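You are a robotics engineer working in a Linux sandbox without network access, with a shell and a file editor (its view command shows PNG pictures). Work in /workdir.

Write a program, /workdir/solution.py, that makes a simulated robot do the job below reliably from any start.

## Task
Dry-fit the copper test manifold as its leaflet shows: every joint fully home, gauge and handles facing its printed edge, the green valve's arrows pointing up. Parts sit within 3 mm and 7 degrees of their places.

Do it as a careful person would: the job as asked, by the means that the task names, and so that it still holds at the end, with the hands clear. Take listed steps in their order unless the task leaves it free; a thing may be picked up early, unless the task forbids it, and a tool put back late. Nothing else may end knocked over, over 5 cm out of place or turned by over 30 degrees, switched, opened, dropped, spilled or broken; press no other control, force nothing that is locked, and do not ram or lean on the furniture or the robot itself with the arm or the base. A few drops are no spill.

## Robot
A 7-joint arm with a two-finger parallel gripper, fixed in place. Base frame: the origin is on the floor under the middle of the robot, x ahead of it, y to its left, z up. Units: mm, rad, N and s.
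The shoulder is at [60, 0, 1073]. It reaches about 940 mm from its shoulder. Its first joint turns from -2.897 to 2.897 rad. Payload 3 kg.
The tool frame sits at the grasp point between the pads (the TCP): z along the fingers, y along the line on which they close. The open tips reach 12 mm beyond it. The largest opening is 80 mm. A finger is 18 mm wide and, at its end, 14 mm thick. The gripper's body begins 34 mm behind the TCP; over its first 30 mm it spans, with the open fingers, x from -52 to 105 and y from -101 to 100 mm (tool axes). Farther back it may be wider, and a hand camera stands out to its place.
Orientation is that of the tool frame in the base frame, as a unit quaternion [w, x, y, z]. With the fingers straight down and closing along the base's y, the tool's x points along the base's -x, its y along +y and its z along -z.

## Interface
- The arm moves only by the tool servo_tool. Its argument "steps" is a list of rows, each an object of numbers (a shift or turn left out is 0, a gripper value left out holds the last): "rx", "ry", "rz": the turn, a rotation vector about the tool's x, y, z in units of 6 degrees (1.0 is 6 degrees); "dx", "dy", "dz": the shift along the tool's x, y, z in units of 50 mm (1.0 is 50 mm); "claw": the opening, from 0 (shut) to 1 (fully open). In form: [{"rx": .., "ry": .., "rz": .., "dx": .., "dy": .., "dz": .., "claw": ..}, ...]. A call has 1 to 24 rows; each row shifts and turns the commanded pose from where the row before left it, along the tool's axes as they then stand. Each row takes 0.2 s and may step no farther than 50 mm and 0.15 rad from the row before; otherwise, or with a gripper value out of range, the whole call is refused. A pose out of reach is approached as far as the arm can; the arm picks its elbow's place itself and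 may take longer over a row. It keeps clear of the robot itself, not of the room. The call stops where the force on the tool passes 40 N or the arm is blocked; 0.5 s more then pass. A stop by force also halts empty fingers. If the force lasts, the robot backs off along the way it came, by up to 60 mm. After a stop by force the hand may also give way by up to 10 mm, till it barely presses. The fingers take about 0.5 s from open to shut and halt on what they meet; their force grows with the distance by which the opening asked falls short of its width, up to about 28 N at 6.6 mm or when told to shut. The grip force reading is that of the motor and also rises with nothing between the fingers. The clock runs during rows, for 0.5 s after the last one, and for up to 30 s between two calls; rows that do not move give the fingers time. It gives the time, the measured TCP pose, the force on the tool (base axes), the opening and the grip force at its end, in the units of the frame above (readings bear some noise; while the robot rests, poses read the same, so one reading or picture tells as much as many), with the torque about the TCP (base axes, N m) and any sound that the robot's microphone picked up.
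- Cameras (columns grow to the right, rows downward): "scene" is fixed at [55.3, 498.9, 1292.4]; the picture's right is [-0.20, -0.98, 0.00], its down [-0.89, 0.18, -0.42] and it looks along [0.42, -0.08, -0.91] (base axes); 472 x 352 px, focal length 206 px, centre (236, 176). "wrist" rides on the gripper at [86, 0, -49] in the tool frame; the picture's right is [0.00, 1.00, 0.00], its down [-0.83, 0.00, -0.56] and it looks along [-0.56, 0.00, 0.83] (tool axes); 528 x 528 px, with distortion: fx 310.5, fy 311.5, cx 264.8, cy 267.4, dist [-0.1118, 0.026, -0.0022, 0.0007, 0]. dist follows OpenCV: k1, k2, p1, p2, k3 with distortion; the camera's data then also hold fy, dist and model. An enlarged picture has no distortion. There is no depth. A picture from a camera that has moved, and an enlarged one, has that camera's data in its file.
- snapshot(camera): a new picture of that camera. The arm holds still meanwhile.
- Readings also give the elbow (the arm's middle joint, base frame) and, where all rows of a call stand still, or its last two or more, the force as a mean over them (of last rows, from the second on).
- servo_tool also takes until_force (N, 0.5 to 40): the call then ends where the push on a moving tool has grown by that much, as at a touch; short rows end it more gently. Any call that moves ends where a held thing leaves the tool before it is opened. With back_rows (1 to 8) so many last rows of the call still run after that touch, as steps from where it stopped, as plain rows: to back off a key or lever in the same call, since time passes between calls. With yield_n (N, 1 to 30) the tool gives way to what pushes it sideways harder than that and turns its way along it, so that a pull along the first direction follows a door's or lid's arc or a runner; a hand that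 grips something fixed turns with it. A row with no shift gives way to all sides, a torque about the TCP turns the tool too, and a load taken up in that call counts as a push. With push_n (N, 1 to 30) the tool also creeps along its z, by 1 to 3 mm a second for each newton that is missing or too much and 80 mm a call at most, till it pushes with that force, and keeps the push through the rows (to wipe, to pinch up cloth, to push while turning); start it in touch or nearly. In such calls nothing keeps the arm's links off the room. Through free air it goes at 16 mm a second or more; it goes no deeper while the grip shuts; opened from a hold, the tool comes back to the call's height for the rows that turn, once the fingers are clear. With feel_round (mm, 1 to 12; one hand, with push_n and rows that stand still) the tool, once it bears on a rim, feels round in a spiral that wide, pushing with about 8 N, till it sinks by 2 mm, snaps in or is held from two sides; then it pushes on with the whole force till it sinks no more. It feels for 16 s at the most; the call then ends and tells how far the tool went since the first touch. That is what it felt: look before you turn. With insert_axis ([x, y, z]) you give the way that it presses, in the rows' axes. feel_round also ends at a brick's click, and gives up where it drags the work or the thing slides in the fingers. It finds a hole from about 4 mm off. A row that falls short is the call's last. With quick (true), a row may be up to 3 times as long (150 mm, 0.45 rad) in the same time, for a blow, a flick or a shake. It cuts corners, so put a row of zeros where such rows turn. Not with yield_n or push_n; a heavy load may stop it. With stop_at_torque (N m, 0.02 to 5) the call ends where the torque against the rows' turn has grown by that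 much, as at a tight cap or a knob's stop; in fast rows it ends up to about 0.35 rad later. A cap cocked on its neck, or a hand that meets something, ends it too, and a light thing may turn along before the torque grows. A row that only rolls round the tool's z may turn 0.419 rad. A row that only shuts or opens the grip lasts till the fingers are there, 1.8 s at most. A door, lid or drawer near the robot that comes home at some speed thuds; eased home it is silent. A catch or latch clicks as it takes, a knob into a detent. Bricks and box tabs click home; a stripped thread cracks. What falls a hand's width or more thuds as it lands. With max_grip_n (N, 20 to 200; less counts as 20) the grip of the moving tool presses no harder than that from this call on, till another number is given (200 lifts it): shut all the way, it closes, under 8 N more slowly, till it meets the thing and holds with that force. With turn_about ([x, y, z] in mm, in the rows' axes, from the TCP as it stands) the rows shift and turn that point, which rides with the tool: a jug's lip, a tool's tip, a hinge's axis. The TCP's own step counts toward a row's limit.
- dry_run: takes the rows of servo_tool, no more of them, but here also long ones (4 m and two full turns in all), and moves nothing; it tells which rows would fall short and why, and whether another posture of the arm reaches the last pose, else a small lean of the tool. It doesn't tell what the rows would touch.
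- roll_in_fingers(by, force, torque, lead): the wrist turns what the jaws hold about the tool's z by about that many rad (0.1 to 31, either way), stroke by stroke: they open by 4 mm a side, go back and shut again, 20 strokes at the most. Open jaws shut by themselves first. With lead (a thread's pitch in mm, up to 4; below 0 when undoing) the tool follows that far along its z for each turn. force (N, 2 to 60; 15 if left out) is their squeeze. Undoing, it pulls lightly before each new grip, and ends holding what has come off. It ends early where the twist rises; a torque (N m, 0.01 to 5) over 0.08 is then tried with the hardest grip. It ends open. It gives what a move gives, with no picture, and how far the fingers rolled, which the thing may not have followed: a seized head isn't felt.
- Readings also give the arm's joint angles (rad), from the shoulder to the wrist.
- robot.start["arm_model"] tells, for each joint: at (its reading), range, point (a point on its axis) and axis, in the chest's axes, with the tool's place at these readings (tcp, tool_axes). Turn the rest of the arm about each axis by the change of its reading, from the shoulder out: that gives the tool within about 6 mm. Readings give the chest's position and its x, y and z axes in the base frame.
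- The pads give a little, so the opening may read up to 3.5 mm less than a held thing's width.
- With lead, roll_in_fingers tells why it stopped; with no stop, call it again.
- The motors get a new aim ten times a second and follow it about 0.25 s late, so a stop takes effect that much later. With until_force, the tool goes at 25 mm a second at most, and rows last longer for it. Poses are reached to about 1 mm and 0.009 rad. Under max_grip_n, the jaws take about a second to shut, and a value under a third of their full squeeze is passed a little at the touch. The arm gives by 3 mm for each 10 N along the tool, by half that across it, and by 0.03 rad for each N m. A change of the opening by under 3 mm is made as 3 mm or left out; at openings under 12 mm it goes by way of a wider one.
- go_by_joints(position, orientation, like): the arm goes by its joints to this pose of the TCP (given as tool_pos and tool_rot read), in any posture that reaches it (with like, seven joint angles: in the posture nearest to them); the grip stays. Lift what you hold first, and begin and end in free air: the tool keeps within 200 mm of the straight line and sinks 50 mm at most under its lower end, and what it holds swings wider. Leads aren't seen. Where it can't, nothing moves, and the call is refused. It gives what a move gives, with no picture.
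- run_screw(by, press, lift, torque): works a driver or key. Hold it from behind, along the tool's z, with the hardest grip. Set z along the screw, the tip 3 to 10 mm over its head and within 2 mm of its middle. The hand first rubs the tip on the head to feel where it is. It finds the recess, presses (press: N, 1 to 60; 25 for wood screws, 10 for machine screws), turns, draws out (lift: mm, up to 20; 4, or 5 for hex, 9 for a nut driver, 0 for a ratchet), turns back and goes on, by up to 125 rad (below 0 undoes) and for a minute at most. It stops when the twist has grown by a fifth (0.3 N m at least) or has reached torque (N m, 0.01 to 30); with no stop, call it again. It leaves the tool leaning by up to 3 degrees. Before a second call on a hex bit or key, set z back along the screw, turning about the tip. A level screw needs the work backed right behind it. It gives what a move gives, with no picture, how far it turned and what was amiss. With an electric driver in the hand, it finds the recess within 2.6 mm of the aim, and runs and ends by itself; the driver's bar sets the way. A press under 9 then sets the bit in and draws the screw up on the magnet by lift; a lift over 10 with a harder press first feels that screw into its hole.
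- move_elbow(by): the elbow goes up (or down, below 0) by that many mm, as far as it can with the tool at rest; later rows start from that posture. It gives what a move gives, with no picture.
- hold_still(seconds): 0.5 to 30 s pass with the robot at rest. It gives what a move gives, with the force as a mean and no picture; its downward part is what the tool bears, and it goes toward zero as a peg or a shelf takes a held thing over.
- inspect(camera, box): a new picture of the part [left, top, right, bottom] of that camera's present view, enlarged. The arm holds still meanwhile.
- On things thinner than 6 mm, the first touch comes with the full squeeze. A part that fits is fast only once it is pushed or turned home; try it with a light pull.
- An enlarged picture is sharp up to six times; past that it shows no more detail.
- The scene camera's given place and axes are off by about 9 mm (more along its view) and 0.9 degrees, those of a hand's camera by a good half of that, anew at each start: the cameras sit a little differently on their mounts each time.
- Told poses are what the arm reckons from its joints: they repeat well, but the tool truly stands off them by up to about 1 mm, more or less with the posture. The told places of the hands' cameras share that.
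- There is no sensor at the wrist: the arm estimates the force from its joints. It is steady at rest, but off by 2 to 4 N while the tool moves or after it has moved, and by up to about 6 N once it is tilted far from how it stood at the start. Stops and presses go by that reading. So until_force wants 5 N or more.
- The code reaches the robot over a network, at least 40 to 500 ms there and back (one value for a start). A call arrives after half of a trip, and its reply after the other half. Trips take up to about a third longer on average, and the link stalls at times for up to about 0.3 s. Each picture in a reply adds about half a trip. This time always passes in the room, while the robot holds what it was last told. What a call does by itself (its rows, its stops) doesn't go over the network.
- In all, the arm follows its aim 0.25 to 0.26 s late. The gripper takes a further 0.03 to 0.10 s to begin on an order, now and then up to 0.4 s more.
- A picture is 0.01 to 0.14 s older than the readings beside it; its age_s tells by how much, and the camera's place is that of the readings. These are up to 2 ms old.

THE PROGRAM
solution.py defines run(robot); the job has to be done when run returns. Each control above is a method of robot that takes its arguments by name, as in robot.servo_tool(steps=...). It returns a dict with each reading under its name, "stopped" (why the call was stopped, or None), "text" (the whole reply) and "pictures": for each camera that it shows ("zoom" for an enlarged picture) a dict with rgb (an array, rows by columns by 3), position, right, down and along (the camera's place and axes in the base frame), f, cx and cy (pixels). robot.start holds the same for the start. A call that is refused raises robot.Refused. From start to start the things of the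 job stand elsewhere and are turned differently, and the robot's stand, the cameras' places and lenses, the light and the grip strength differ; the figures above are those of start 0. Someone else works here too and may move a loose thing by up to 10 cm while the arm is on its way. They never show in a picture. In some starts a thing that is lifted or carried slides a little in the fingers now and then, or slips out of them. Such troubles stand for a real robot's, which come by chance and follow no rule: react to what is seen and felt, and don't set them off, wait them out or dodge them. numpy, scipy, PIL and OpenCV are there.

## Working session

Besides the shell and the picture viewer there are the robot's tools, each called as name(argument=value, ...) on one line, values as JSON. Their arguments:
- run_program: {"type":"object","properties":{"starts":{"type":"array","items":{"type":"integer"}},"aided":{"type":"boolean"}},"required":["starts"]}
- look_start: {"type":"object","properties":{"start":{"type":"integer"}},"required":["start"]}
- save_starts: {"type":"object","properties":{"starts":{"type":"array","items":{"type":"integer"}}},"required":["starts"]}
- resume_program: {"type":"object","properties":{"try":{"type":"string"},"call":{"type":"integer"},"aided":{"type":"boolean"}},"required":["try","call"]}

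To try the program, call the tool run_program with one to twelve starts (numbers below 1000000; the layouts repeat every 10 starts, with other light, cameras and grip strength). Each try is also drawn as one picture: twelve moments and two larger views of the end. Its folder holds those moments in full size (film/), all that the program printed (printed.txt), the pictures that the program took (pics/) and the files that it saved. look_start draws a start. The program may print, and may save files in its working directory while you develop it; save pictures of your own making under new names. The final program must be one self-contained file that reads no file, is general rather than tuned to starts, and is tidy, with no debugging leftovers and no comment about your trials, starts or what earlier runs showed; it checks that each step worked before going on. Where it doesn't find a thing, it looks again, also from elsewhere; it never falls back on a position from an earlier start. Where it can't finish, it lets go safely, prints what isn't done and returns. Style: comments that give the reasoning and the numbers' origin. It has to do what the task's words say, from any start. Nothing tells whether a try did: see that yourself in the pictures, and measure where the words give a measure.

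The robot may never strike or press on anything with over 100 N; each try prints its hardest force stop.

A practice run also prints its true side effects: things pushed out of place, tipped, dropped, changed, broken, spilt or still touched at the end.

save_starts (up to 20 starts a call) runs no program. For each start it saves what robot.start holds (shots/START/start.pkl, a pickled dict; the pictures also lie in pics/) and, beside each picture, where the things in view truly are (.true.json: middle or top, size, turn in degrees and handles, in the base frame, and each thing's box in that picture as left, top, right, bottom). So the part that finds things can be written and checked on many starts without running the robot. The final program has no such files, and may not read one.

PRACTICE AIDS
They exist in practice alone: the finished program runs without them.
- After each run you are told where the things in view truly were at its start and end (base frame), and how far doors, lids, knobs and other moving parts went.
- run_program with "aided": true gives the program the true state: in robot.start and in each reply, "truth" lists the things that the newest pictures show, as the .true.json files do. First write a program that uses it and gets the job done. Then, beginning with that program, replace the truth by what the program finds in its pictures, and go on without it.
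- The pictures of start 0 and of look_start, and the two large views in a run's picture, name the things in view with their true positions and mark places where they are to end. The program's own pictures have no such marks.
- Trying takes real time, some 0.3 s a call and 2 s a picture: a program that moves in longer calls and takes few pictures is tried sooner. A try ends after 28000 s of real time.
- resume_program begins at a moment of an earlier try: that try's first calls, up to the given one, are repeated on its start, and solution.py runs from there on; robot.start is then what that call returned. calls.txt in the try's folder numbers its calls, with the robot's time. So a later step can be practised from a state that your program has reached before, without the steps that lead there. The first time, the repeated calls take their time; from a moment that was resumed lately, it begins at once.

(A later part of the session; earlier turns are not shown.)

```bash
cd /workdir; cat src/i_job.py
```

```text
# ----------------------------------------------------------------------------- the job

HOVER = 13.0        # a part waits so far over its joint; the camera then still sees the rim below it
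ASIDE = 130.0       # a part put down keeps so far from the sockets, out of the hand's way there
SURE = 0.5          # a find that matches worse may be a tool or a picture, and isn't touched
# A fitted part is put right from half of the 3 mm and 7 degrees that are allowed.
TOO_HIGH, TOO_TURNED = 1.5, np.radians(3.5)


class Lost(Exception):
    """The job can't go on."""


class Job:
    def __init__(self, robot):
        self.arm = Arm(robot)
        self.planner, self.scene = self.arm.planner, None
        self.sound = set()      # the slots whose parts were right when last looked at

    def things(self, *without):
        return self.scene.things(*without) if self.scene else []

    # ---- looking

    def tour(self, target, number, distances, pitches, radius=None, subject=None, lowest=0.0):
        """Pictures of a target from so many directions, as different as the arm can make them
        and, if there is a subject, with as little as possible in front of it."""
        arm, things = self.arm, self.things()
        poses, looks, costs = self.planner.viewpoints(arm.camera, target, distances, pitches, things, lowest)
        costs += 0.3 * RANDOM.random(len(costs))    # so that looking again isn't looking the same way
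        if subject is not None:
            probes = apply(subject.pose, subject.kind.probes[:16])
            near = [t for t in self.things(subject) if t.distance(target) < 200]
            for i, eye in enumerate(apply(poses, arm.camera.in_tool[None, :3, 3])[:, 0]):
                hidden = [t.kind.shape.hides(apply(inverse(t.pose), eye), apply(inverse(t.pose), probes), 3) for t in near]
                costs[i] += 2.5 * np.any(hidden, 0).mean()
        views = []
        while len(views) < number and np.isfinite(costs).any():
            swing = np.abs(arm.chain.roll(poses) - arm.chain.roll(arm.tool))
            best = np.argmin(costs + 0.12 * swing)
            try:
                arm.go(poses[best], things)
            except Mishap as mishap:
                log('view', mishap)  # dev
                costs[best] = np.inf
                continue
            views.append(arm.picture(None if radius is None else target, radius))
            costs += 3 * ramp(angle_between(looks, looks[best]), 1.1, 0)
        return views

    def overview(self, target, number):
        """Whole pictures from above everything on the bench."""
        return self.tour(target, number, (400, 460), (55, 68, 82), lowest=self.scene.bench + 295)

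    def get_bearings(self):
        """Finds the manifold, calibrates the camera on it and surveys the bench."""
        arm, shoulder = self.arm, self.arm.chain.shoulder
        arm.shift(Z * max(arm.ceiling - 30 - arm.tool[2, 3], 1))
        pads = []
        for opening, box in ((24, [165, 320, 365, 520]), (80, [90, 178, 440, 528])):
            arm.open(opening)
            pads.append(arm.camera.take(arm.robot.inspect(camera='wrist', box=box)['pictures']['zoom'], arm.opening))
        views, manifold = [], None
        for azimuths in ((60, 22, -16), (-55, 3, 41, 100), (-95, 140)):
            for azimuth in np.radians(azimuths):
                place = shoulder + rot(Z * azimuth) @ (430, 0, 10)
                arm.go(pose(downward(azimuth, -0.15), place), [])
                views.append(arm.picture())
            arm.camera.cast = arm.camera.cast + bench_tint(views)
            manifold = find_manifold(views)
            if manifold:
                break
        else:
            raise Lost('the manifold was not found')
        scene = self.scene = Scene(manifold)
        self.planner.bench = scene.bench
        for x in (400, 190, -30, -240, -440):
            views += self.overview(apply(manifold.pose, (x, -30, 30)), 3)
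        arm.camera.cast = arm.camera.cast + bench_tint(views)
        scene.manifold = calibrate(arm.camera, manifold, views, pads)
        self.planner.bench, arm.ceiling = scene.bench, scene.bench + 340
        scene.find_furniture(views)
        scene.review(views, apply(scene.manifold.pose, (-40, -40, 55)), (1100, 560, 100))
        scene.map_bench(views)
        report(self)  # dev

    def search_near(self, point):
        """Looks over the bench round a point for parts that have been moved or have fallen."""
        middle = np.append(point[:2], self.scene.bench + 30)
        found = self.scene.review(self.overview(middle, 4), middle + 40 * Z, (520, 520, 130))
        log('search_near', [(t.kind.name, self.scene.local(t.centre).round(), round(t.merit, 2)) for t in found])  # dev

    def search_all(self, kind):
        """Looks over the bench again, bit by bit and from closer by, till a part of this kind shows."""
        scene = self.scene
        scene.loose = [part for part in scene.loose if part.merit > SURE]
        for x, y in [(x, 20) for x in (-100, 130, -330, 350, -530)] + [(x, -170) for x in (-420, -140, 140, 400)] + [(560, 0)]:
            middle = apply(scene.manifold.pose, (x, y, 35))
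            views = self.tour(middle, 4, (300, 380), (45, 65, 85))
            found = scene.review(views, middle + 70 * Z, (360, 420, 200))
            log('search_all', x, y, [(t.kind.name, self.scene.local(t.centre).round(), round(t.merit, 2)) for t in found])  # dev
            if any(part.kind is kind and part.merit > SURE for part in found):
                return
        raise Lost(f'no {kind.name} can be found')

    def examine(self, part):
        """Looks closely at a part and its neighbours. Gives the part as it's found afresh, and
        the views; it may also turn out to be another kind, or to be gone."""
        scene, middle = self.scene, part.centre
        views = self.tour(middle, 2, (240, 320), (38, 52, 70), 70 + part.kind.shape.reach, part)
        scene.loose.remove(part)
        found = scene.review(views, middle, (150, 150, 70 + 2 * part.kind.shape.reach))
        log('examine', part.kind.name, scene.local(middle).round(), [(t.kind.name, scene.local(t.centre).round(), round(t.merit, 2), t.note, tr(t)) for t in found])  # dev
        same = [t for t in found if t.kind is part.kind and t.merit > SURE]
        if not same:
            self.search_near(middle)
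            raise Mishap(f'the {part.kind.name} is not where it was seen')
        part = min(same, key=lambda t: np.linalg.norm(t.centre - middle))
        if part.kind is CHECK and arrow_vote(part, views, self.things(part)) < 0:
            part.pose = part.pose @ CHECK.flip(X)
        return part, views

    # ---- choosing

    def slot_pose(self, slot):
        return self.scene.manifold.pose @ slot.pose

    def spots(self, part, things):
        """A few free places on the bench, near the part and out of the way, with a fee for each."""
        places = self.scene.places[self.scene.off_row(self.scene.places) > ASIDE]
        free = np.minimum(gap(places + 18 * Z, things, 100), 100)
        radius = np.linalg.norm((places - self.arm.chain.shoulder)[:, :2], axis=1)
        fees = (100 - free) / 40 + np.linalg.norm(places - part.centre, axis=1) / 500 + np.abs(radius - 560) / 400
        fees[free < part.kind.shape.reach + 8] = np.inf
        chosen = []
        while len(chosen) < 5 and np.isfinite(fees).any():
            chosen.append((places[fees.argmin()], fees.min()))
            fees[np.linalg.norm(places - chosen[-1][0], axis=1) < 90] = np.inf
        return chosen

    def resting_places(self, part, things, rests, chance=0.0):
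        """The End at which the part rests on a free spot, turned like one of the rests."""
        spots, shape, poses, fees = self.spots(part, things), part.kind.shape, [], []
        for rest in rests:
            foot = np.append((rest @ shape.centre)[:2], (shape.skin(3) @ rest[2]).min())
            for turn in rot(np.outer(np.arange(16) * np.pi / 8, Z)):
                for place, fee in spots:
                    poses.append(pose(turn @ rest, place - turn @ foot))
                    fees.append(fee + chance * RANDOM.random())
        if not poses:
            raise Lost('there is no free spot on the bench')
        return End(np.array(poses), fees - np.min(fees), 0.5)

    def plan_move(self, part, slot, things):
        """The next Move for a part, or None, and whether it goes into the slot. It does if the part
        is of that kind and one grip serves both ends at ease; else the part is put where it can be
        gripped better, standing if it can be. Each such stop on the bench costs 2."""
        kind, options = part.kind, [(np.inf, None, False)]

        def least():
            return min(option[0] for option in options)

        ends = [(self.resting_places(part, things, [kind.standing]), 2)]
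        if kind is slot.kind:
            ends.insert(0, (End(self.slot_pose(slot) @ equivalents(kind, flips=kind is BEND), 0.0, 1.0), 0))
        for end, toll in ends:
            if least() > 4 and (move := self.planner.plan(part, things, end)):
                options.append((move.cost + toll, move, toll == 0))
        # Else it's first laid where it can be raised from; that place is found from the far end.
        for rests in [kind.lying] + ([] if kind.spins else [[part.pose[:3, :3]]]):
            for end, toll in ends[::-1]:
                if least() > 6.5 and (later := self.planner.plan(part, things, end, self.resting_places(part, things, rests))):
                    if move := self.planner.plan(part, things, End(later.source @ equivalents(kind), 0.0, 0.5)):
                        options.append((move.cost + 1 + (later.cost + toll) / 2 + 3, move, False))
        # As a last resort, any other place and face may do better than this one.
        for rests in (kind.lying, alike(part)[:1, :3, :3]):
            if least() == np.inf and (move := self.planner.plan(part, things, self.resting_places(part, things, rests, 2))):
                options.append((move.cost, move, False))
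        return min(options, key=lambda option: option[0])[1:]

    def access(self, part, things):
        """What it costs to take hold of a part; 5 stands for all that's worse."""
        move = self.planner.plan(part, things, limit=5)
        return move.cost if move else 5

    def choose(self, kind):
        """Of the loose parts of a kind, one that matched well, is easy to take and near the sockets."""
        def rank(part):
            return min(self.scene.off_row(part.centre) / 70, 3) + 30 * max(0.65 - part.merit, 0)

        parts = sorted((part for part in self.scene.loose if part.kind is kind), key=rank)
        best, least = parts[0], np.inf
        for part in parts if len(parts) > 1 else []:
            if rank(part) < least and (cost := rank(part) + self.access(part, self.things(part))) < least:
                best, least = part, cost
        return best

    def in_the_way(self, chosen):
        """A part that lies where a slot is, or that the hand would no longer get at with ease once
        the slots before its own are filled."""
        empty = [slot for slot in SLOTS if slot not in self.scene.fitted]
        for part in self.scene.loose:
            own = max((i for i, slot in enumerate(empty) if slot.kind is part.kind), default=len(empty))
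            ghosts = [Thing(slot.kind, self.slot_pose(slot)) for slot in empty[:own]]
            away = gap(part.skin(6), ghosts, 120).min()
            # For a part far out, the arm stretches low over the bench.
            far = np.linalg.norm((part.centre - self.arm.chain.shoulder)[:2]) > 760
            if part is chosen or part.merit < SURE or (away > 120 and not far):
                continue
            later = self.access(part, self.things(part, chosen) + ghosts)
            if away < 4 or (later > 1.8 and later > self.access(part, self.things(part)) + 1):
                return part

    def blocker(self, part):
        """The loose part that keeps the hand from gripping or pushing this one, if there is one."""
        near = sorted((t for t in self.scene.loose if t is not part and t.merit > SURE and t.distance(part.centre) < 150),
                      key=lambda t: t.distance(part.centre))
        free = [t for t in near[:4] if self.planner.plan(t, self.things(t))]
        if free and self.planner.plan(part, self.things(part, *near)):
            return next((t for t in free if self.planner.plan(part, self.things(part, t))), free[0])
        return free[0] if free and not self.best_push(part) else None

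    def best_push(self, part):
        """Where the fingertips start and the way that they go, to push a lying part along or across
        its axis to where it can be gripped, or at least to a freer and nearer place. Or None."""
        things, skin, axis = self.things(part), part.skin(4), heading(part.pose[:3, 2])
        tight, options = min(gap(skin, things).min(), 0), []

        def remoteness(point):
            return np.linalg.norm((self.scene.places - point)[:, :2], axis=1).min()

        for ahead in rot(np.outer(axis + np.arange(4) * np.pi / 2, Z))[..., 0]:
            for length in range(10, 200, 10):
                moved = Thing(part.kind, shifted(part.pose, length * ahead))
                # It may slide along an edge at a slight angle, but it mustn't go toward the bench's rim.
                if (gap(skin + length * ahead, things).min() < tight - 1.5 - length / 20
                        or remoteness(moved.centre) > max(remoteness(part.centre) + 3, 10)):
                    break
                if length in (20, 40, 70, 100, 140, 190):
                    cost = (length / 150 + np.linalg.norm(moved.centre - self.arm.chain.shoulder) / 100
                            - min(gap(moved.centre, things, 60), 60) / 40 + self.access(moved, things) + RANDOM.random())
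                    options.append((cost, (length + CLOSE) * ahead))
        for _, way in sorted(options, key=lambda option: option[0]):
            if (start := self.planner.plan_push(part, way, things)) is not None:
                return start, way

    # ---- handling

    def grasp(self, move, views):
        """Closes the fingers on the part, after a last look from just before it."""
        arm, scene, part = self.arm, self.scene, move.part
        goal = move.source @ move.grip
        arm.go(goal @ pose(p=-STAND_OFF * Z), self.things(), then=goal)
        view = arm.picture(part.centre, part.kind.shape.reach + 15)
        seen = polish(Thing(part.kind, move.source), views + [view], self.things(part), FREE, (1.5, 0.7))
        in_sight, right = scene.shows(part, [view])
        alone = polish(seen, [view], self.things(part), FREE / 10, (0.7,))
        log('pick', (seen.centre - part.centre), seen.merit, alone.merit, in_sight, right, tr(seen))  # dev
        # A pipe that is seen end on shows little of its colour, but fine edges.
        if in_sight > 0.3 and alone.merit < (0.35 if right > 0.4 else 0.65):
            raise Mishap(f'the {part.kind.name} has been moved')
        goal = seen.pose @ move.grip
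        arm.open(move.opening)
        arm.settle(goal @ pose(p=-32 * Z))
        if not arm.land(goal, 8, 5, early=3):
            self.withdraw()
            raise Mishap(f'the fingers met something on the way to the {part.kind.name}')
        arm.shut()
        log('grip', arm.opening, move.width, (inverse(goal) @ arm.tool)[:3, 3])  # dev
        # The pads give, so the opening reads up to 3.5 mm less; a hexagon may be held by its flats.
        if not -5.5 < arm.opening - move.width < 2.5:
            arm.open(max(move.opening, arm.loose_opening))
            self.withdraw()
            raise Mishap(f'the fingers did not close on the {part.kind.name} as planned')
        scene.forget(part)
        arm.held = Thing(part.kind, inverse(arm.tool) @ seen.pose)
        arm.held.pose[1, 3] = inverse(move.grip)[1, 3]      # the pads have centred it

    def nudge(self, part):
        """Pushes a part out of a place where the fingers can't get round it."""
        arm, push = self.arm, self.best_push(part)
        if push is None:
            raise Mishap(f'the hand cannot get at the {part.kind.name}')
        start, way = push
        log('nudge', part.kind.name, self.scene.manifold.pose[:3, :3].T @ way, self.planner.chain.polar(start))  # dev
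        arm.go(start @ pose(p=-STAND_OFF * Z), self.things(), then=start)
        arm.shut()
        arm.settle(start @ pose(p=-32 * Z))
        if arm.land(start, 8, 5, early=3):
            arm.feel(line(arm.tool, shifted(start, way), 5), 9)
            part.pose = shifted(part.pose, (arm.tool - start)[:3, 3] - CLOSE * unit(way))
        self.withdraw()

    def withdraw(self):
        """Lets go, and backs off along the fingers."""
        arm = self.arm
        if arm.held:
            arm.open(arm.loose_opening)
        arm.glide(line(arm.tool, arm.tool @ pose(p=-STAND_OFF * Z), 12))
        arm.open(80)

    def check_load(self, *more):
        """Measures how the part sits in the hand, in a picture that also shows these points."""
        arm = self.arm
        load = arm.load
        points = np.vstack([apply(load.pose, load.kind.probes), arm.tool[:3, 3], *more])
        view = arm.picture_of(points, 12)
        arm.held = in_hand(arm.held, view)
        log('   ', tr(arm.load))  # dev
        return view

    def carry(self, goal, height):
        """Carries the load to so high over a pose of the part."""
        grip = inverse(self.arm.held.pose)
        self.arm.go(shifted(goal, Z * height) @ grip, self.things(), then=goal @ grip)

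    def put_down(self, goal):
        """Sets the load down on the bench, by touch."""
        arm = self.arm
        self.carry(goal, LIFT)
        self.check_load()
        tool = goal @ inverse(arm.held.pose)
        if self.planner.slack(tool[None], hand_points(arm.loose_opening), self.things())[0] < -1.5:
            # It has slid in the fingers, so it goes down as it hangs.
            tool = shifted(arm.tool, Z * (self.scene.bench - arm.load.skin(3)[:, 2].min()))
        arm.settle(shifted(tool, Z * (10 if arm.held.merit > SURE else 30)))
        arm.land(shifted(tool, -Z * 12), 5, 1.5, early=14.5)
        log('put', (arm.tool - tool)[:3, 3])  # dev
        self.scene.loose.append(arm.load)
        self.withdraw()

    def unload(self):
        """Gets the hand free after a mishap: the load goes down standing, or as it hangs, or else
        with the fingers straight down, where it may tip over as they open."""
        arm, things = self.arm, self.things()
        for rest in (arm.held.kind.standing, arm.load.pose[:3, :3], downward(0) @ arm.held.pose[:3, :3]):
            goals, fees, _ = self.resting_places(arm.load, things, [rest])
            # The fingertips may reach a little lower than the part does.
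            goals, fees = np.concatenate([goals, shifted(goals, 5 * Z)]), np.concatenate([fees, fees + 5])
            goal = self.planner.place(arm.held, arm.loose_opening, things, goals, fees)
            if goal is not None:
                return self.put_down(goal)
        raise Lost(f'the {arm.held.kind.name} cannot be put down')

    def joint_pose(self, slot, goal, view):
        """The goal moved onto the joint as the view shows it; a stack may lean a little."""
        if not slot.below:
            plate = polish(self.scene.manifold, [view], [self.arm.load], [1, 1, 1e-3, 1e-5, 1e-5, 1e-5], (1.5, 0.7),
                           close_to=goal[:3, 3])
            return shifted(goal, (plate.pose - self.scene.manifold.pose)[:3, 3])
        mouths = []
        for below in slot.below:
            part = self.scene.fitted[below]
            seen = polish(part, [view], self.things(part) + [self.arm.load], [1.5, 1.5, 1e-3, 0.005, 0.005, 0.02], (2, 1, 0.5))
            mouths.append(apply(seen.pose, Z * (part.kind.height - JOINT / 2)))
            log('joint', (seen.centre - part.centre)[:2], seen.merit, self.scene.local(mouths[-1])[:2])  # dev
        turn = np.eye(3)
        if len(mouths) == 2:
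            turn = rot(Z * wrap(heading(mouths[1] - mouths[0]) - heading(self.scene.manifold.pose[:3, 0])))
        return pose(turn @ goal[:3, :3], np.append(np.mean(mouths, 0)[:2], goal[2, 3]))

    def line_up(self, slot, nominal):
        """Holds the load just over its joint, by sight. Gives the pose in which it's home."""
        arm = self.arm
        for _ in range(3):
            view = self.check_load(apply(nominal, [(x, 0, 0) for x in slot.joints]))
            if arm.held.merit < 0.4:
                raise Mishap(f'the {slot.kind.name} has turned in the fingers')
            goal = self.joint_pose(slot, nominal, view)
            tool = goal @ inverse(arm.held.pose)
            if self.planner.slack(tool[None], hand_points(arm.loose_opening), self.things())[0] < -2.5:
                raise Mishap(f'the {slot.kind.name} has slid too far in the fingers')
            hover = shifted(tool, Z * (JOINT + HOVER))
            off = np.abs(hover - arm.tool)[:3].dot([30, 30, 30, 1]).max()
            arm.settle(hover)
            if off < 5:
                break
        return goal

    def push_home(self, goal):
        """Lowers the load into its joint by touch. Gives how far it stays above the goal."""
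        arm = self.arm

        def proud():
            return arm.load.pose[2, 3] - goal[2, 3]

        arm.feel(line(arm.tool, shifted(arm.tool, -Z * (proud() + 3)), 2), 7)
        log('touch', proud(), arm.now['force'])  # dev
        if proud() > JOINT - 6:
            arm.servo([{}, {}], push_n=12, feel_round=5, insert_axis=(-Z @ arm.tool[:3, :3]).tolist())
            log('round', proud(), (arm.load.pose - goal)[:2, 3], arm.now['stopped'])  # dev
        if 0.8 < proud() < JOINT - 4:
            arm.feel(line(arm.tool, shifted(arm.tool, -Z * (proud() + 7)), 1), 16)
            log('push', proud(), arm.now['force'], (arm.load.pose - goal)[:2, 3])  # dev
        return proud()

    def insert(self, slot, nominal):
        """Carries the load over its joint, lines it up and pushes it home."""
        arm = self.arm
        self.carry(nominal, LIFT)
        for _ in range(3):
            goal = self.line_up(slot, nominal)
            arm.shift(-Z * (HOVER - 4))
            # Half way in, it's safe to let go; whether it's fully home is then seen from the side.
            if self.push_home(goal) < JOINT / 2:
                self.scene.fitted[slot] = Thing(slot.kind, goal)
                return self.withdraw()
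            arm.shift(Z * max(goal[2, 3] + JOINT + HOVER - arm.load.pose[2, 3], 1))
        raise Mishap(f'{slot.name} would not go home')

    # ---- checking

    def measure(self, slot):
        """Looks at a fitted part from the side, where its height shows. Gives how far it stands
        above its place, how far it's turned, and the views."""
        scene, part = self.scene, self.scene.fitted[slot]
        views = self.tour(part.centre, 2, (230, 320), (25, 40), part.kind.shape.reach + 25, part)
        seen = on_joint(part, views, self.things(part))
        _, right = scene.shows(seen, views, instead_of=part)
        fault = inverse(self.slot_pose(slot)) @ seen.pose
        turn = 0.0 if part.kind.spins or part.kind is BEND else heading(fault[:3, 0])
        log('verify', slot.name, fault[:3, 3], np.degrees(fault[:2, 2]), np.degrees(turn), seen.merit, right, tr(seen), tr(Thing(seen.kind, self.slot_pose(slot))))  # dev
        if seen.merit < 0.4 or right < 0.4:
            scene.forget(part)
            self.search_near(part.centre)
            raise Mishap(f'{slot.name} is not in its joint')
        scene.fitted[slot] = seen
        if part.kind is CHECK and arrow_vote(seen, views, self.things(seen)) < 0:
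            scene.forget(seen)
            scene.loose.append(seen)
            raise Mishap("the check valve's arrows point down")
        return fault[2, 3], turn, views

    def reseat(self, slot, high, turn, views):
        """Takes hold of a fitted part where it is, turns it back and pushes it down."""
        arm, part = self.arm, self.scene.fitted[slot]
        move = self.planner.plan(part, self.things(part))
        if move is None:
            raise Mishap(f'the hand cannot get at {slot.name}')
        self.grasp(move, views)
        try:
            axis = pose(p=part.centre * Z + part.pose[:3, 3] * (X + Y))
            turns = pose(rot(np.outer(np.linspace(0, -turn, int(abs(turn) / 0.03) + 2), Z)))
            path = axis @ turns @ inverse(axis) @ arm.tool
            free = np.logical_and.accumulate(self.planner.slack(path, hand_points(arm.loose_opening), self.things()) > -1)
            if free.sum() > 1:
                arm.feel(path[free], 12)
            arm.feel(line(arm.tool, shifted(arm.tool, -Z * (high + 7)), 1), 20 if high > TOO_HIGH else 7)
        finally:
            self.scene.fitted[slot] = arm.load
            self.withdraw()

    def make_sure(self, slot):
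        """Checks a fitted part and puts it right. True if it didn't have to be touched."""
        self.sound.discard(slot)
        for attempt in range(4):
            high, turn, views = self.measure(slot)
            if high < TOO_HIGH and abs(turn) < TOO_TURNED:
                self.sound.add(slot)
                return attempt == 0
            self.reseat(slot, high, turn, views)
        raise Mishap(f'{slot.name} stays out of place')

    # ---- the steps

    def advance(self, slot):
        """One move of one part toward filling the slot."""
        if not any(part.kind is slot.kind and part.merit > SURE for part in self.scene.loose):
            self.search_all(slot.kind)
        part = self.choose(slot.kind)
        part, views = self.examine(self.in_the_way(part) or part)
        move, direct = self.plan_move(part, slot, self.things(part))
        if move is None and (other := self.blocker(part)):
            part, views = self.examine(other)
            move, direct = self.plan_move(part, slot, self.things(part))
        if move is None:
            return self.nudge(part)
        log('move', direct, move.cost, move.width, inverse(move.grip)[:3, 3].round(), 'lean', [round(np.degrees(angle_between((T @ move.grip)[:3, 2], -Z))) for T in (move.source, move.goal)])  # dev
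        self.grasp(move, views)
        self.arm.shift(Z * LIFT)
        if direct:
            self.insert(slot, move.goal)
        else:
            self.put_down(move.goal)

    def fill(self, slot):
        """Works at a slot till its part is in and checked. True if nothing had to be touched."""
        arm, untouched = self.arm, True
        for _ in range(16):
            try:
                if arm.held:
                    self.unload()
                if slot in self.scene.fitted:
                    return self.make_sure(slot) and untouched
                self.advance(slot)
            except Dropped as mishap:
                log('MISHAP', mishap)  # dev
                where = arm.load.centre
                arm.open(80)
                self.search_near(where)
            except Mishap as mishap:
                log('MISHAP', mishap)  # dev
            untouched = False
        raise Lost(f'{slot.name} could not be fitted')

    def build(self):
        for slot in SLOTS:
            log('=====', slot.name, self.arm.now['t'])  # dev
            self.fill(slot)
        # Later work may have turned a handle or lifted a joint. The top parts' heights tell of all
        # the joints below them.
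        telling = [s for s in SLOTS if not s.kind.spins or all(s not in other.below for other in SLOTS)]
        for _ in range(3):
            log('===== inspection', self.arm.now['t'])  # dev
            if all([self.fill(slot) for slot in SLOTS if slot in telling or slot not in self.scene.fitted]):
                return

    def stand_clear(self):
        """Leaves the hand empty, high over the bench."""
        arm = self.arm
        if arm.held:
            try:
                self.unload()
            except (Mishap, Lost):
                # Straight down, till something bears the load.
                arm.feel(line(arm.tool, shifted(arm.tool, Z * (self.scene.bench - arm.tool[2, 3])), 2), 6)
                self.withdraw()
        arm.rise(self.things())


def run(robot):
    job = Job(robot)
    for step in (lambda: (job.get_bearings(), job.build()), job.stand_clear):
        try:
            step()
        except (Mishap, Lost) as trouble:
            print(f'Stopped, since {trouble}.')
    undone = [slot.name for slot in SLOTS if slot not in job.sound]
    print('Not done: ' + ', '.join(undone) + '.' if undone else 'The manifold is dry-fitted and checked.')
    finish(job)  # dev
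```

run_program(starts=[24,27,25,36], aided=true)

```text
start 24: the program ran to its end; ended at 1312 s after 590 calls; force stops 0; side effects: none; picture: runs/014_start24/film.png
truly, at the start (base frame, mm): short copper riser middle [302.0, 476.0, 755.0], turned -7.0 degrees; blue ball cock middle [558.0, 29.0, 760.0], turned -57.0 degrees; short copper riser middle [1.0, 724.0, 755.0], turned -132.0 degrees; manifold gauge middle [510.0, 99.0, 788.0], turned 86.0 degrees; medium copper riser middle [244.0, 718.0, 785.0], turned -38.0 degrees; wheel valve middle [670.0, 144.0, 748.0], turned -107.0 degrees; hose tail middle [279.0, 698.0, 755.0], turned 115.0 degrees; medium copper riser middle [201.0, 752.0, 785.0], turned -38.0 degrees; check valve middle [339.0, 335.0, 759.0], turned 99.0 degrees; short copper riser middle [-8.0, 518.0, 755.0], turned -148.0 degrees; return bend middle [194.0, 494.0, 763.0], turned 107.0 degrees; long copper riser middle [157.0, 785.0, 821.0], turned -38.0 degrees; short copper riser middle [288.0, 546.0, 774.0], turned 147.0 degrees; blue ball cock middle [391.0, 189.0, 760.0], turned 37.0 degrees; short copper riser middle [-35.0, 595.0, 755.0], turned -100.0 degrees; air silencer middle [583.0, 456.0, 755.0], turned 118.0 degrees
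truly, at the end (base frame, mm): short copper riser middle [488.0, 375.0, 797.0], turned 40.0 degrees; blue ball cock middle [269.0, 580.0, 834.0], turned -45.0 degrees; short copper riser middle [274.0, 586.0, 871.0], turned 152.0 degrees; manifold gauge middle [273.0, 586.0, 918.0], turned -45.0 degrees; medium copper riser middle [328.0, 534.0, 810.0], turned -163.0 degrees; wheel valve middle [311.0, 516.0, 856.0], turned -45.0 degrees; hose tail middle [326.0, 532.0, 892.0], turned -91.0 degrees; medium copper riser middle [382.0, 481.0, 809.0], turned -15.0 degrees; check valve middle [382.0, 481.0, 858.0], turned -132.0 degrees; short copper riser middle [486.0, 375.0, 871.0], turned 115.0 degrees; return bend middle [408.0, 454.0, 934.0], turned 135.0 degrees; long copper riser middle [435.0, 428.0, 845.0], turned -40.0 degrees; short copper riser middle [276.0, 587.0, 797.0], turned 84.0 degrees; blue ball cock middle [481.0, 368.0, 834.0], turned -45.0 degrees; short copper riser middle [382.0, 481.0, 894.0], turned -117.0 degrees; air silencer middle [486.0, 375.0, 903.0], turned 45.0 degrees
The manifold is dry-fitted and checked.
fitted 16 calls 590 real 715 cpu 116

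start 27: the program ran to its end; ended at 1286 s after 677 calls; force stops 0; side effects: none; picture: runs/014_start27/film.png
truly, at the start (base frame, mm): short copper riser middle [536.0, 628.0, 755.0], turned -76.0 degrees; blue ball cock middle [567.0, 28.0, 760.0], turned 8.0 degrees; short copper riser middle [435.0, 545.0, 755.0], turned 12.0 degrees; manifold gauge middle [506.0, -65.0, 788.0], turned 91.0 degrees; medium copper riser middle [695.0, 480.0, 785.0], turned -90.0 degrees; wheel valve middle [745.0, 55.0, 757.0], turned 13.0 degrees; hose tail middle [545.0, 426.0, 755.0], turned 143.0 degrees; medium copper riser middle [695.0, 535.0, 785.0], turned -90.0 degrees; check valve middle [721.0, 154.0, 759.0], turned -31.0 degrees; short copper riser middle [676.0, 324.0, 774.0], turned 38.0 degrees; return bend middle [447.0, 308.0, 763.0], turned 167.0 degrees; long copper riser middle [695.0, 590.0, 821.0], turned -90.0 degrees; short copper riser middle [628.0, 314.0, 774.0], turned 178.0 degrees; blue ball cock middle [428.0, 144.0, 760.0], turned 72.0 degrees; air silencer middle [513.0, -152.0, 773.0], turned 112.0 degrees; fittings board middle [624.0, -107.0, 747.0], turned -86.0 degrees
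truly, at the end (base frame, mm): short copper riser middle [659.0, 71.0, 871.0], turned 24.0 degrees; blue ball cock middle [651.0, 370.0, 834.0], turned -90.0 degrees; short copper riser middle [659.0, 371.0, 871.0], turned 174.0 degrees; manifold gauge middle [658.0, 371.0, 918.0], turned -91.0 degrees; medium copper riser middle [660.0, 295.0, 810.0], turned -14.0 degrees; wheel valve middle [635.0, 295.0, 856.0], turned -90.0 degrees; hose tail middle [657.0, 295.0, 892.0], turned -137.0 degrees; medium copper riser middle [660.0, 220.0, 809.0], turned -51.0 degrees; check valve middle [660.0, 220.0, 858.0], turned 80.0 degrees; return bend middle [660.0, 183.0, 934.0], turned -90.0 degrees; long copper riser middle [660.0, 145.0, 845.0], turned -100.0 degrees; short copper riser middle [660.0, 370.0, 797.0], turned -109.0 degrees; blue ball cock middle [651.0, 71.0, 834.0], turned -92.0 degrees; short copper riser middle [660.0, 220.0, 894.0], turned 88.0 degrees; air silencer middle [659.0, 72.0, 903.0], turned 97.0 degrees; manifold leaflet middle [922.0, 122.0, 863.0], turned -97.0 degrees
242 MISHAP the ball cock slipped out of the fingers
303 MISHAP the ball cock slipped out of the fingers
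The manifold is dry-fitted and checked.
fitted 16 calls 677 real 744 cpu 136

start 25: the program ran to its end; ended at 1396 s after 549 calls; force stops 0; side effects: none; picture: runs/014_start25/film.png
truly, at the start (base frame, mm): short copper riser middle [115.0, 431.0, 755.0], turned 151.0 degrees; blue ball cock middle [602.0, 275.0, 778.0], turned -134.0 degrees; short copper riser middle [388.0, 598.0, 755.0], turned 110.0 degrees; manifold gauge middle [720.0, 318.0, 770.0], turned 11.0 degrees; medium copper riser middle [274.0, 648.0, 785.0], turned -38.0 degrees; wheel valve middle [395.0, 295.0, 757.0], turned 106.0 degrees; hose tail middle [243.0, 795.0, 755.0], turned 21.0 degrees; medium copper riser middle [231.0, 682.0, 785.0], turned -38.0 degrees; check valve middle [484.0, 262.0, 759.0], turned 81.0 degrees; short copper riser middle [105.0, 702.0, 738.0], turned -129.0 degrees; return bend middle [355.0, 472.0, 782.0], turned -55.0 degrees; long copper riser middle [188.0, 716.0, 821.0], turned -38.0 degrees; short copper riser middle [257.0, 334.0, 755.0], turned 136.0 degrees; blue ball cock middle [296.0, 261.0, 760.0], turned 27.0 degrees; short copper riser middle [298.0, 394.0, 755.0], turned -158.0 degrees; air silencer middle [550.0, 314.0, 774.0], turned -137.0 degrees
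truly, at the end (base frame, mm): short copper riser middle [310.0, 551.0, 871.0], turned 113.0 degrees; blue ball cock middle [304.0, 545.0, 834.0], turned -45.0 degrees; manifold gauge middle [720.0, 318.0, 770.0], turned 11.0 degrees; medium copper riser middle [364.0, 498.0, 810.0], turned -64.0 degrees; wheel valve middle [347.0, 480.0, 856.0], turned -45.0 degrees; hose tail middle [362.0, 496.0, 892.0], turned -170.0 degrees; medium copper riser middle [417.0, 445.0, 809.0], turned -84.0 degrees; check valve middle [417.0, 446.0, 858.0], turned -28.0 degrees; short copper riser middle [576.0, 495.0, 738.0], turned 57.0 degrees; long copper riser middle [470.0, 392.0, 845.0], turned -21.0 degrees; short copper riser middle [522.0, 339.0, 871.0], turned 96.0 degrees; blue ball cock middle [516.0, 333.0, 834.0], turned -45.0 degrees; air silencer middle [382.0, 169.0, 755.0], turned 36.0 degrees; manifold leaflet middle [568.0, 665.0, 863.0], turned -47.0 degrees; fittings board middle [605.0, 165.0, 747.0], turned -39.0 degrees
405 MISHAP the short riser over socket 5 is not in its joint
470 MISHAP the hand cannot get at the short riser
476 MISHAP the hand cannot get at the short riser
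482 MISHAP the hand cannot get at the short riser
486 MISHAP the hand cannot get at the short riser
490 MISHAP the hand cannot get at the short riser
496 MISHAP the hand cannot get at the short riser
500 MISHAP the hand cannot get at the short riser
507 MISHAP the hand cannot get at the short riser
512 MISHAP the hand cannot get at the short riser
518 MISHAP the hand cannot get at the short riser
522 MISHAP the hand cannot get at the short riser
526 MISHAP the hand cannot get at the short riser
535 MISHAP the hand cannot get at the short riser
540 MISHAP the hand cannot get at the short riser
544 MISHAP the hand cannot get at the short riser
548 MISHAP the hand cannot get at the short riser
Stopped, since the short riser over socket 3 could not be fitted.
Not done: the short riser over socket 3, the silencer over socket 5, the gauge over socket 1, the return bend over socket 3 and 4.
fitted 12 calls 549 real 1051 cpu 477

start 36: the program ran to its end; ended at 1348 s after 634 calls; force stops 0; side effects: none; picture: runs/014_start36/film.png
truly, at the start (base frame, mm): blue ball cock middle [199.0, 365.0, 760.0], turned -72.0 degrees; manifold gauge middle [604.0, 222.0, 788.0], turned 69.0 degrees; medium copper riser middle [230.0, 749.0, 785.0], turned -51.0 degrees; wheel valve middle [538.0, 60.0, 757.0], turned -14.0 degrees; hose tail middle [-12.0, 797.0, 755.0], turned -52.0 degrees; medium copper riser middle [196.0, 792.0, 785.0], turned -51.0 degrees; check valve middle [269.0, 273.0, 759.0], turned -120.0 degrees; short copper riser middle [280.0, 383.0, 755.0], turned 26.0 degrees; return bend middle [45.0, 568.0, 763.0], turned -163.0 degrees; long copper riser middle [162.0, 835.0, 821.0], turned -51.0 degrees; short copper riser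 middle [92.0, 665.0, 773.0], turned -176.0 degrees; blue ball cock middle [408.0, 285.0, 760.0], turned -23.0 degrees; short copper riser middle [114.0, 829.0, 773.0], turned 0.0 degrees; air silencer middle [319.0, 345.0, 755.0], turned -72.0 degrees; fittings board middle [530.0, 248.0, 747.0], turned -45.0 degrees
truly, at the end (base frame, mm): short copper riser middle [239.0, 622.0, 871.0], turned -39.0 degrees; blue ball cock middle [445.0, 404.0, 834.0], turned -45.0 degrees; short copper riser middle [451.0, 410.0, 871.0], turned -60.0 degrees; manifold gauge middle [238.0, 622.0, 918.0], turned -45.0 degrees; medium copper riser middle [293.0, 569.0, 810.0], turned -79.0 degrees; wheel valve middle [275.0, 552.0, 856.0], turned -46.0 degrees; hose tail middle [291.0, 568.0, 892.0], turned 105.0 degrees; medium copper riser middle [346.0, 516.0, 809.0], turned -6.0 degrees; check valve middle [346.0, 516.0, 858.0], turned 9.0 degrees; short copper riser middle [240.0, 622.0, 797.0], turned -45.0 degrees; return bend middle [373.0, 490.0, 934.0], turned -45.0 degrees; long copper riser middle [399.0, 463.0, 845.0], turned -118.0 degrees; short copper riser middle [452.0, 410.0, 797.0], turned 17.0 degrees; blue ball cock middle [233.0, 616.0, 834.0], turned -45.0 degrees; short copper riser middle [346.0, 516.0, 894.0], turned -76.0 degrees; air silencer middle [450.0, 409.0, 903.0], turned 58.0 degrees
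The manifold is dry-fitted and checked.
fitted 16 calls 634 real 743 cpu 147
```

```bash
cd /workdir; grep -n "=====" runs/014_start25/log.txt | head -30; awk '/^\[(37[0-9]|38[0-9]|39[0-9]|40[0-9]|41[0-9]|42[0-9]|43[0-9]|44[0-9]|45[0-9]|46[0-9]|47[0-9]) /' runs/014_start25/log.txt | cut -c1-330 | head -70
```

```text
23:[47 115s] ===== the short riser over socket 1 93.40
49:[118 210s] ===== the short riser over socket 5 263.60
61:[143 235s] ===== the medium riser over socket 2 308.10
73:[173 262s] ===== the medium riser over socket 3 359.90
85:[203 291s] ===== the long riser over socket 4 419.30
97:[228 316s] ===== the ball cock over socket 1 466.90
111:[255 343s] ===== the ball cock over socket 5 518.30
125:[282 371s] ===== the wheel valve over socket 2 564.40
139:[308 402s] ===== the check valve over socket 3 611.30
155:[338 433s] ===== the short riser over socket 1 671.00
169:[365 459s] ===== the short riser over socket 5 724.10
201:[431 528s] ===== the hose tail over socket 2 853.70
215:[466 555s] ===== the short riser over socket 3 918.60
[371 467s] pick [-0.02 -0.1  -0.29] 0.89 0.92 1.00 0.94 T:[-0.2 -0.1  0.4] yaw - tilt 90/91
[375 469s] grip 15.00 16.00 [-0.1  -0.65 -0.64]
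[381 477s] load [ 9.01 -0.88  2.34] [ 0.27  0.35 -1.77] 0.39 0.52
[381 477s]     T:[-13.   11.8  13.5] yaw - tilt 48/2
[381 477s] joint [-0.19 -1.01] 0.70 [150.11  -1.76]
[383 479s] load [10.76 -0.02  3.24] [-0.04 -8.72 -0.64] 0.46 0.67
[383 479s]     T:[-9.9  8.4 23. ] yaw - tilt 48/9
[383 479s] joint [ 0.08 -0.87] 0.67 [150.23  -1.5 ]
[385 481s] load [10.41 -0.36  4.29] [ 0.11  4.9  -0.21] 0.35 0.64
[385 481s]     T:[-13.3  13.1  32.7] yaw - tilt 40/5
[385 481s] joint [ 0.01 -0.86] 0.71 [150.18  -1.52]
[388 484s] touch -2.65 (-0.10 1.30 0.20)
[395 488s]    options (-119.99 -39.00) (0.19 0.19)
[395 488s] verify the short riser over socket 5 [ -2.54   1.7  -26.32] [4.36 0.4 ] 0.00 0.19 0.01 T:[  51.3  154.1 -106.7] yaw - tilt 90/4 T:[  52.1  155.9 -133. ] yaw - tilt 90/0
[405 500s] search_near ((short riser [ 78. 148.   8.] 0.70))
[405 500s] MISHAP the short riser over socket 5 is not in its joint
[409 506s] examine short riser [ -35. -192.   25.] ((short riser [ -35. -192.   25.] 0.75 (((short 502 0.76)) 2.00 0.83) T:[-0.  -0.3  0. ] yaw - tilt 0/0))
[409 507s] move True 0.18 16.00 [-9. -0. 43.] lean (11 11)
[411 509s] pick [-0.25  0.15 -0.52] 0.78 0.80 1.00 0.90 T:[ 0.2 -0.5  0.6] yaw - tilt 0/0
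[415 512s] grip 15.30 16.00 [-0.44 -0.34 -0.05]
[419 518s] load [-0.4   0.07 -0.2 ] [-0.05 -0.59 -0.03] 0.95 0.95
[419 518s]     T:[-0.7  0.1 -0.1] yaw - tilt 0/1
[419 518s] joint [ 0.05 -0.4 ] 0.68 [149.85  -1.19]
[421 519s] load [-0.01 -0.01  0.01] [0.01 0.02 0.01] 0.93 0.93
[421 519s]     T:[-1.  -0.4 -0.2] yaw - tilt 1/0
[421 519s] joint [-0.03 -0.2 ] 0.66 [149.63  -1.1 ]
[424 523s] touch -0.40 (0.20 -0.30 4.00)
[431 528s]    options (243.21 283.01) (0.75 0.78)
[431 528s] verify the short riser over socket 5 [-0.95 -1.24 -0.44] [-0.64 -1.2 ] 0.00 0.78 0.84 T:[0.3 0.2 0.4] yaw - tilt 1/1 T:[-1.9 -0.1 -0. ] yaw - tilt 1/0
[431 528s] ===== the hose tail over socket 2 853.70
[440 535s] examine hose tail [-371.  125.   25.] ((hose tail [-371.  124.   25.] 0.81 (((hose  377 0.84) (hose  229 0.28)) 2.00 0.83) T:[ 0.5 -0.2 -0. ] yaw - tilt 0/0))
[440 535s] move True 0.99 22.00 [-11.  -0.  28.] lean (23 22)
[442 537s] pick [ 0.06  0.07 -0.29] 0.87 0.98 1.00 0.76 T:[ 0.4 -0.3  0.3] yaw - tilt 0/0
[446 539s] grip 22.00 22.00 [-0.24 -0.19 -0.06]
[452 546s] load [-0.79 -0.02 -0.19] [ 0.09 -0.01  0.14] 0.88 0.88
[452 546s]     T:[-1.2 -0.1  0.8] yaw - tilt 0/0
[452 546s] joint [-0.43 -0.02] 0.76 [-75.69  -2.8 ]
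[454 548s] load [-0.38 -0.03  0.23] [0.01 0.26 0.01] 0.86 0.86
[454 548s]     T:[-0.  -1.7  0.6] yaw - tilt 0/0
[454 548s] joint [-0.35 -0.19] 0.68 [-75.51  -2.87]
[457 550s] touch -0.99 (-0.30 2.90 0.20)
[466 555s]    options (131.42 145.20) (0.62 0.63)
[466 555s] verify the hose tail over socket 2 [-1.89 -4.64 -0.29] [2.06 0.87] 0.00 0.63 0.84 T:[1.  0.1 0.3] yaw - tilt 2/2 T:[-2.7 -2.2 -0. ] yaw - tilt 2/0
[466 555s] ===== the short riser over socket 3 918.60
[470 559s] examine short riser [ 78. 148.   8.] ((short riser [ 78. 147.   8.] 0.83 (((short 555 0.82)) 2.00 0.88) T:[-1.2  0.8  0.1] yaw - tilt 90/90))
[470 581s] MISHAP the hand cannot get at the short riser
[476 589s] examine short riser [ 78. 147.   8.] ((short riser [ 78. 147.   8.] 0.78 (((short 575 0.84)) 2.00 0.91) T:[-0.8  0.6  0. ] yaw - tilt 90/90))
[476 610s] MISHAP the hand cannot get at the short riser
```

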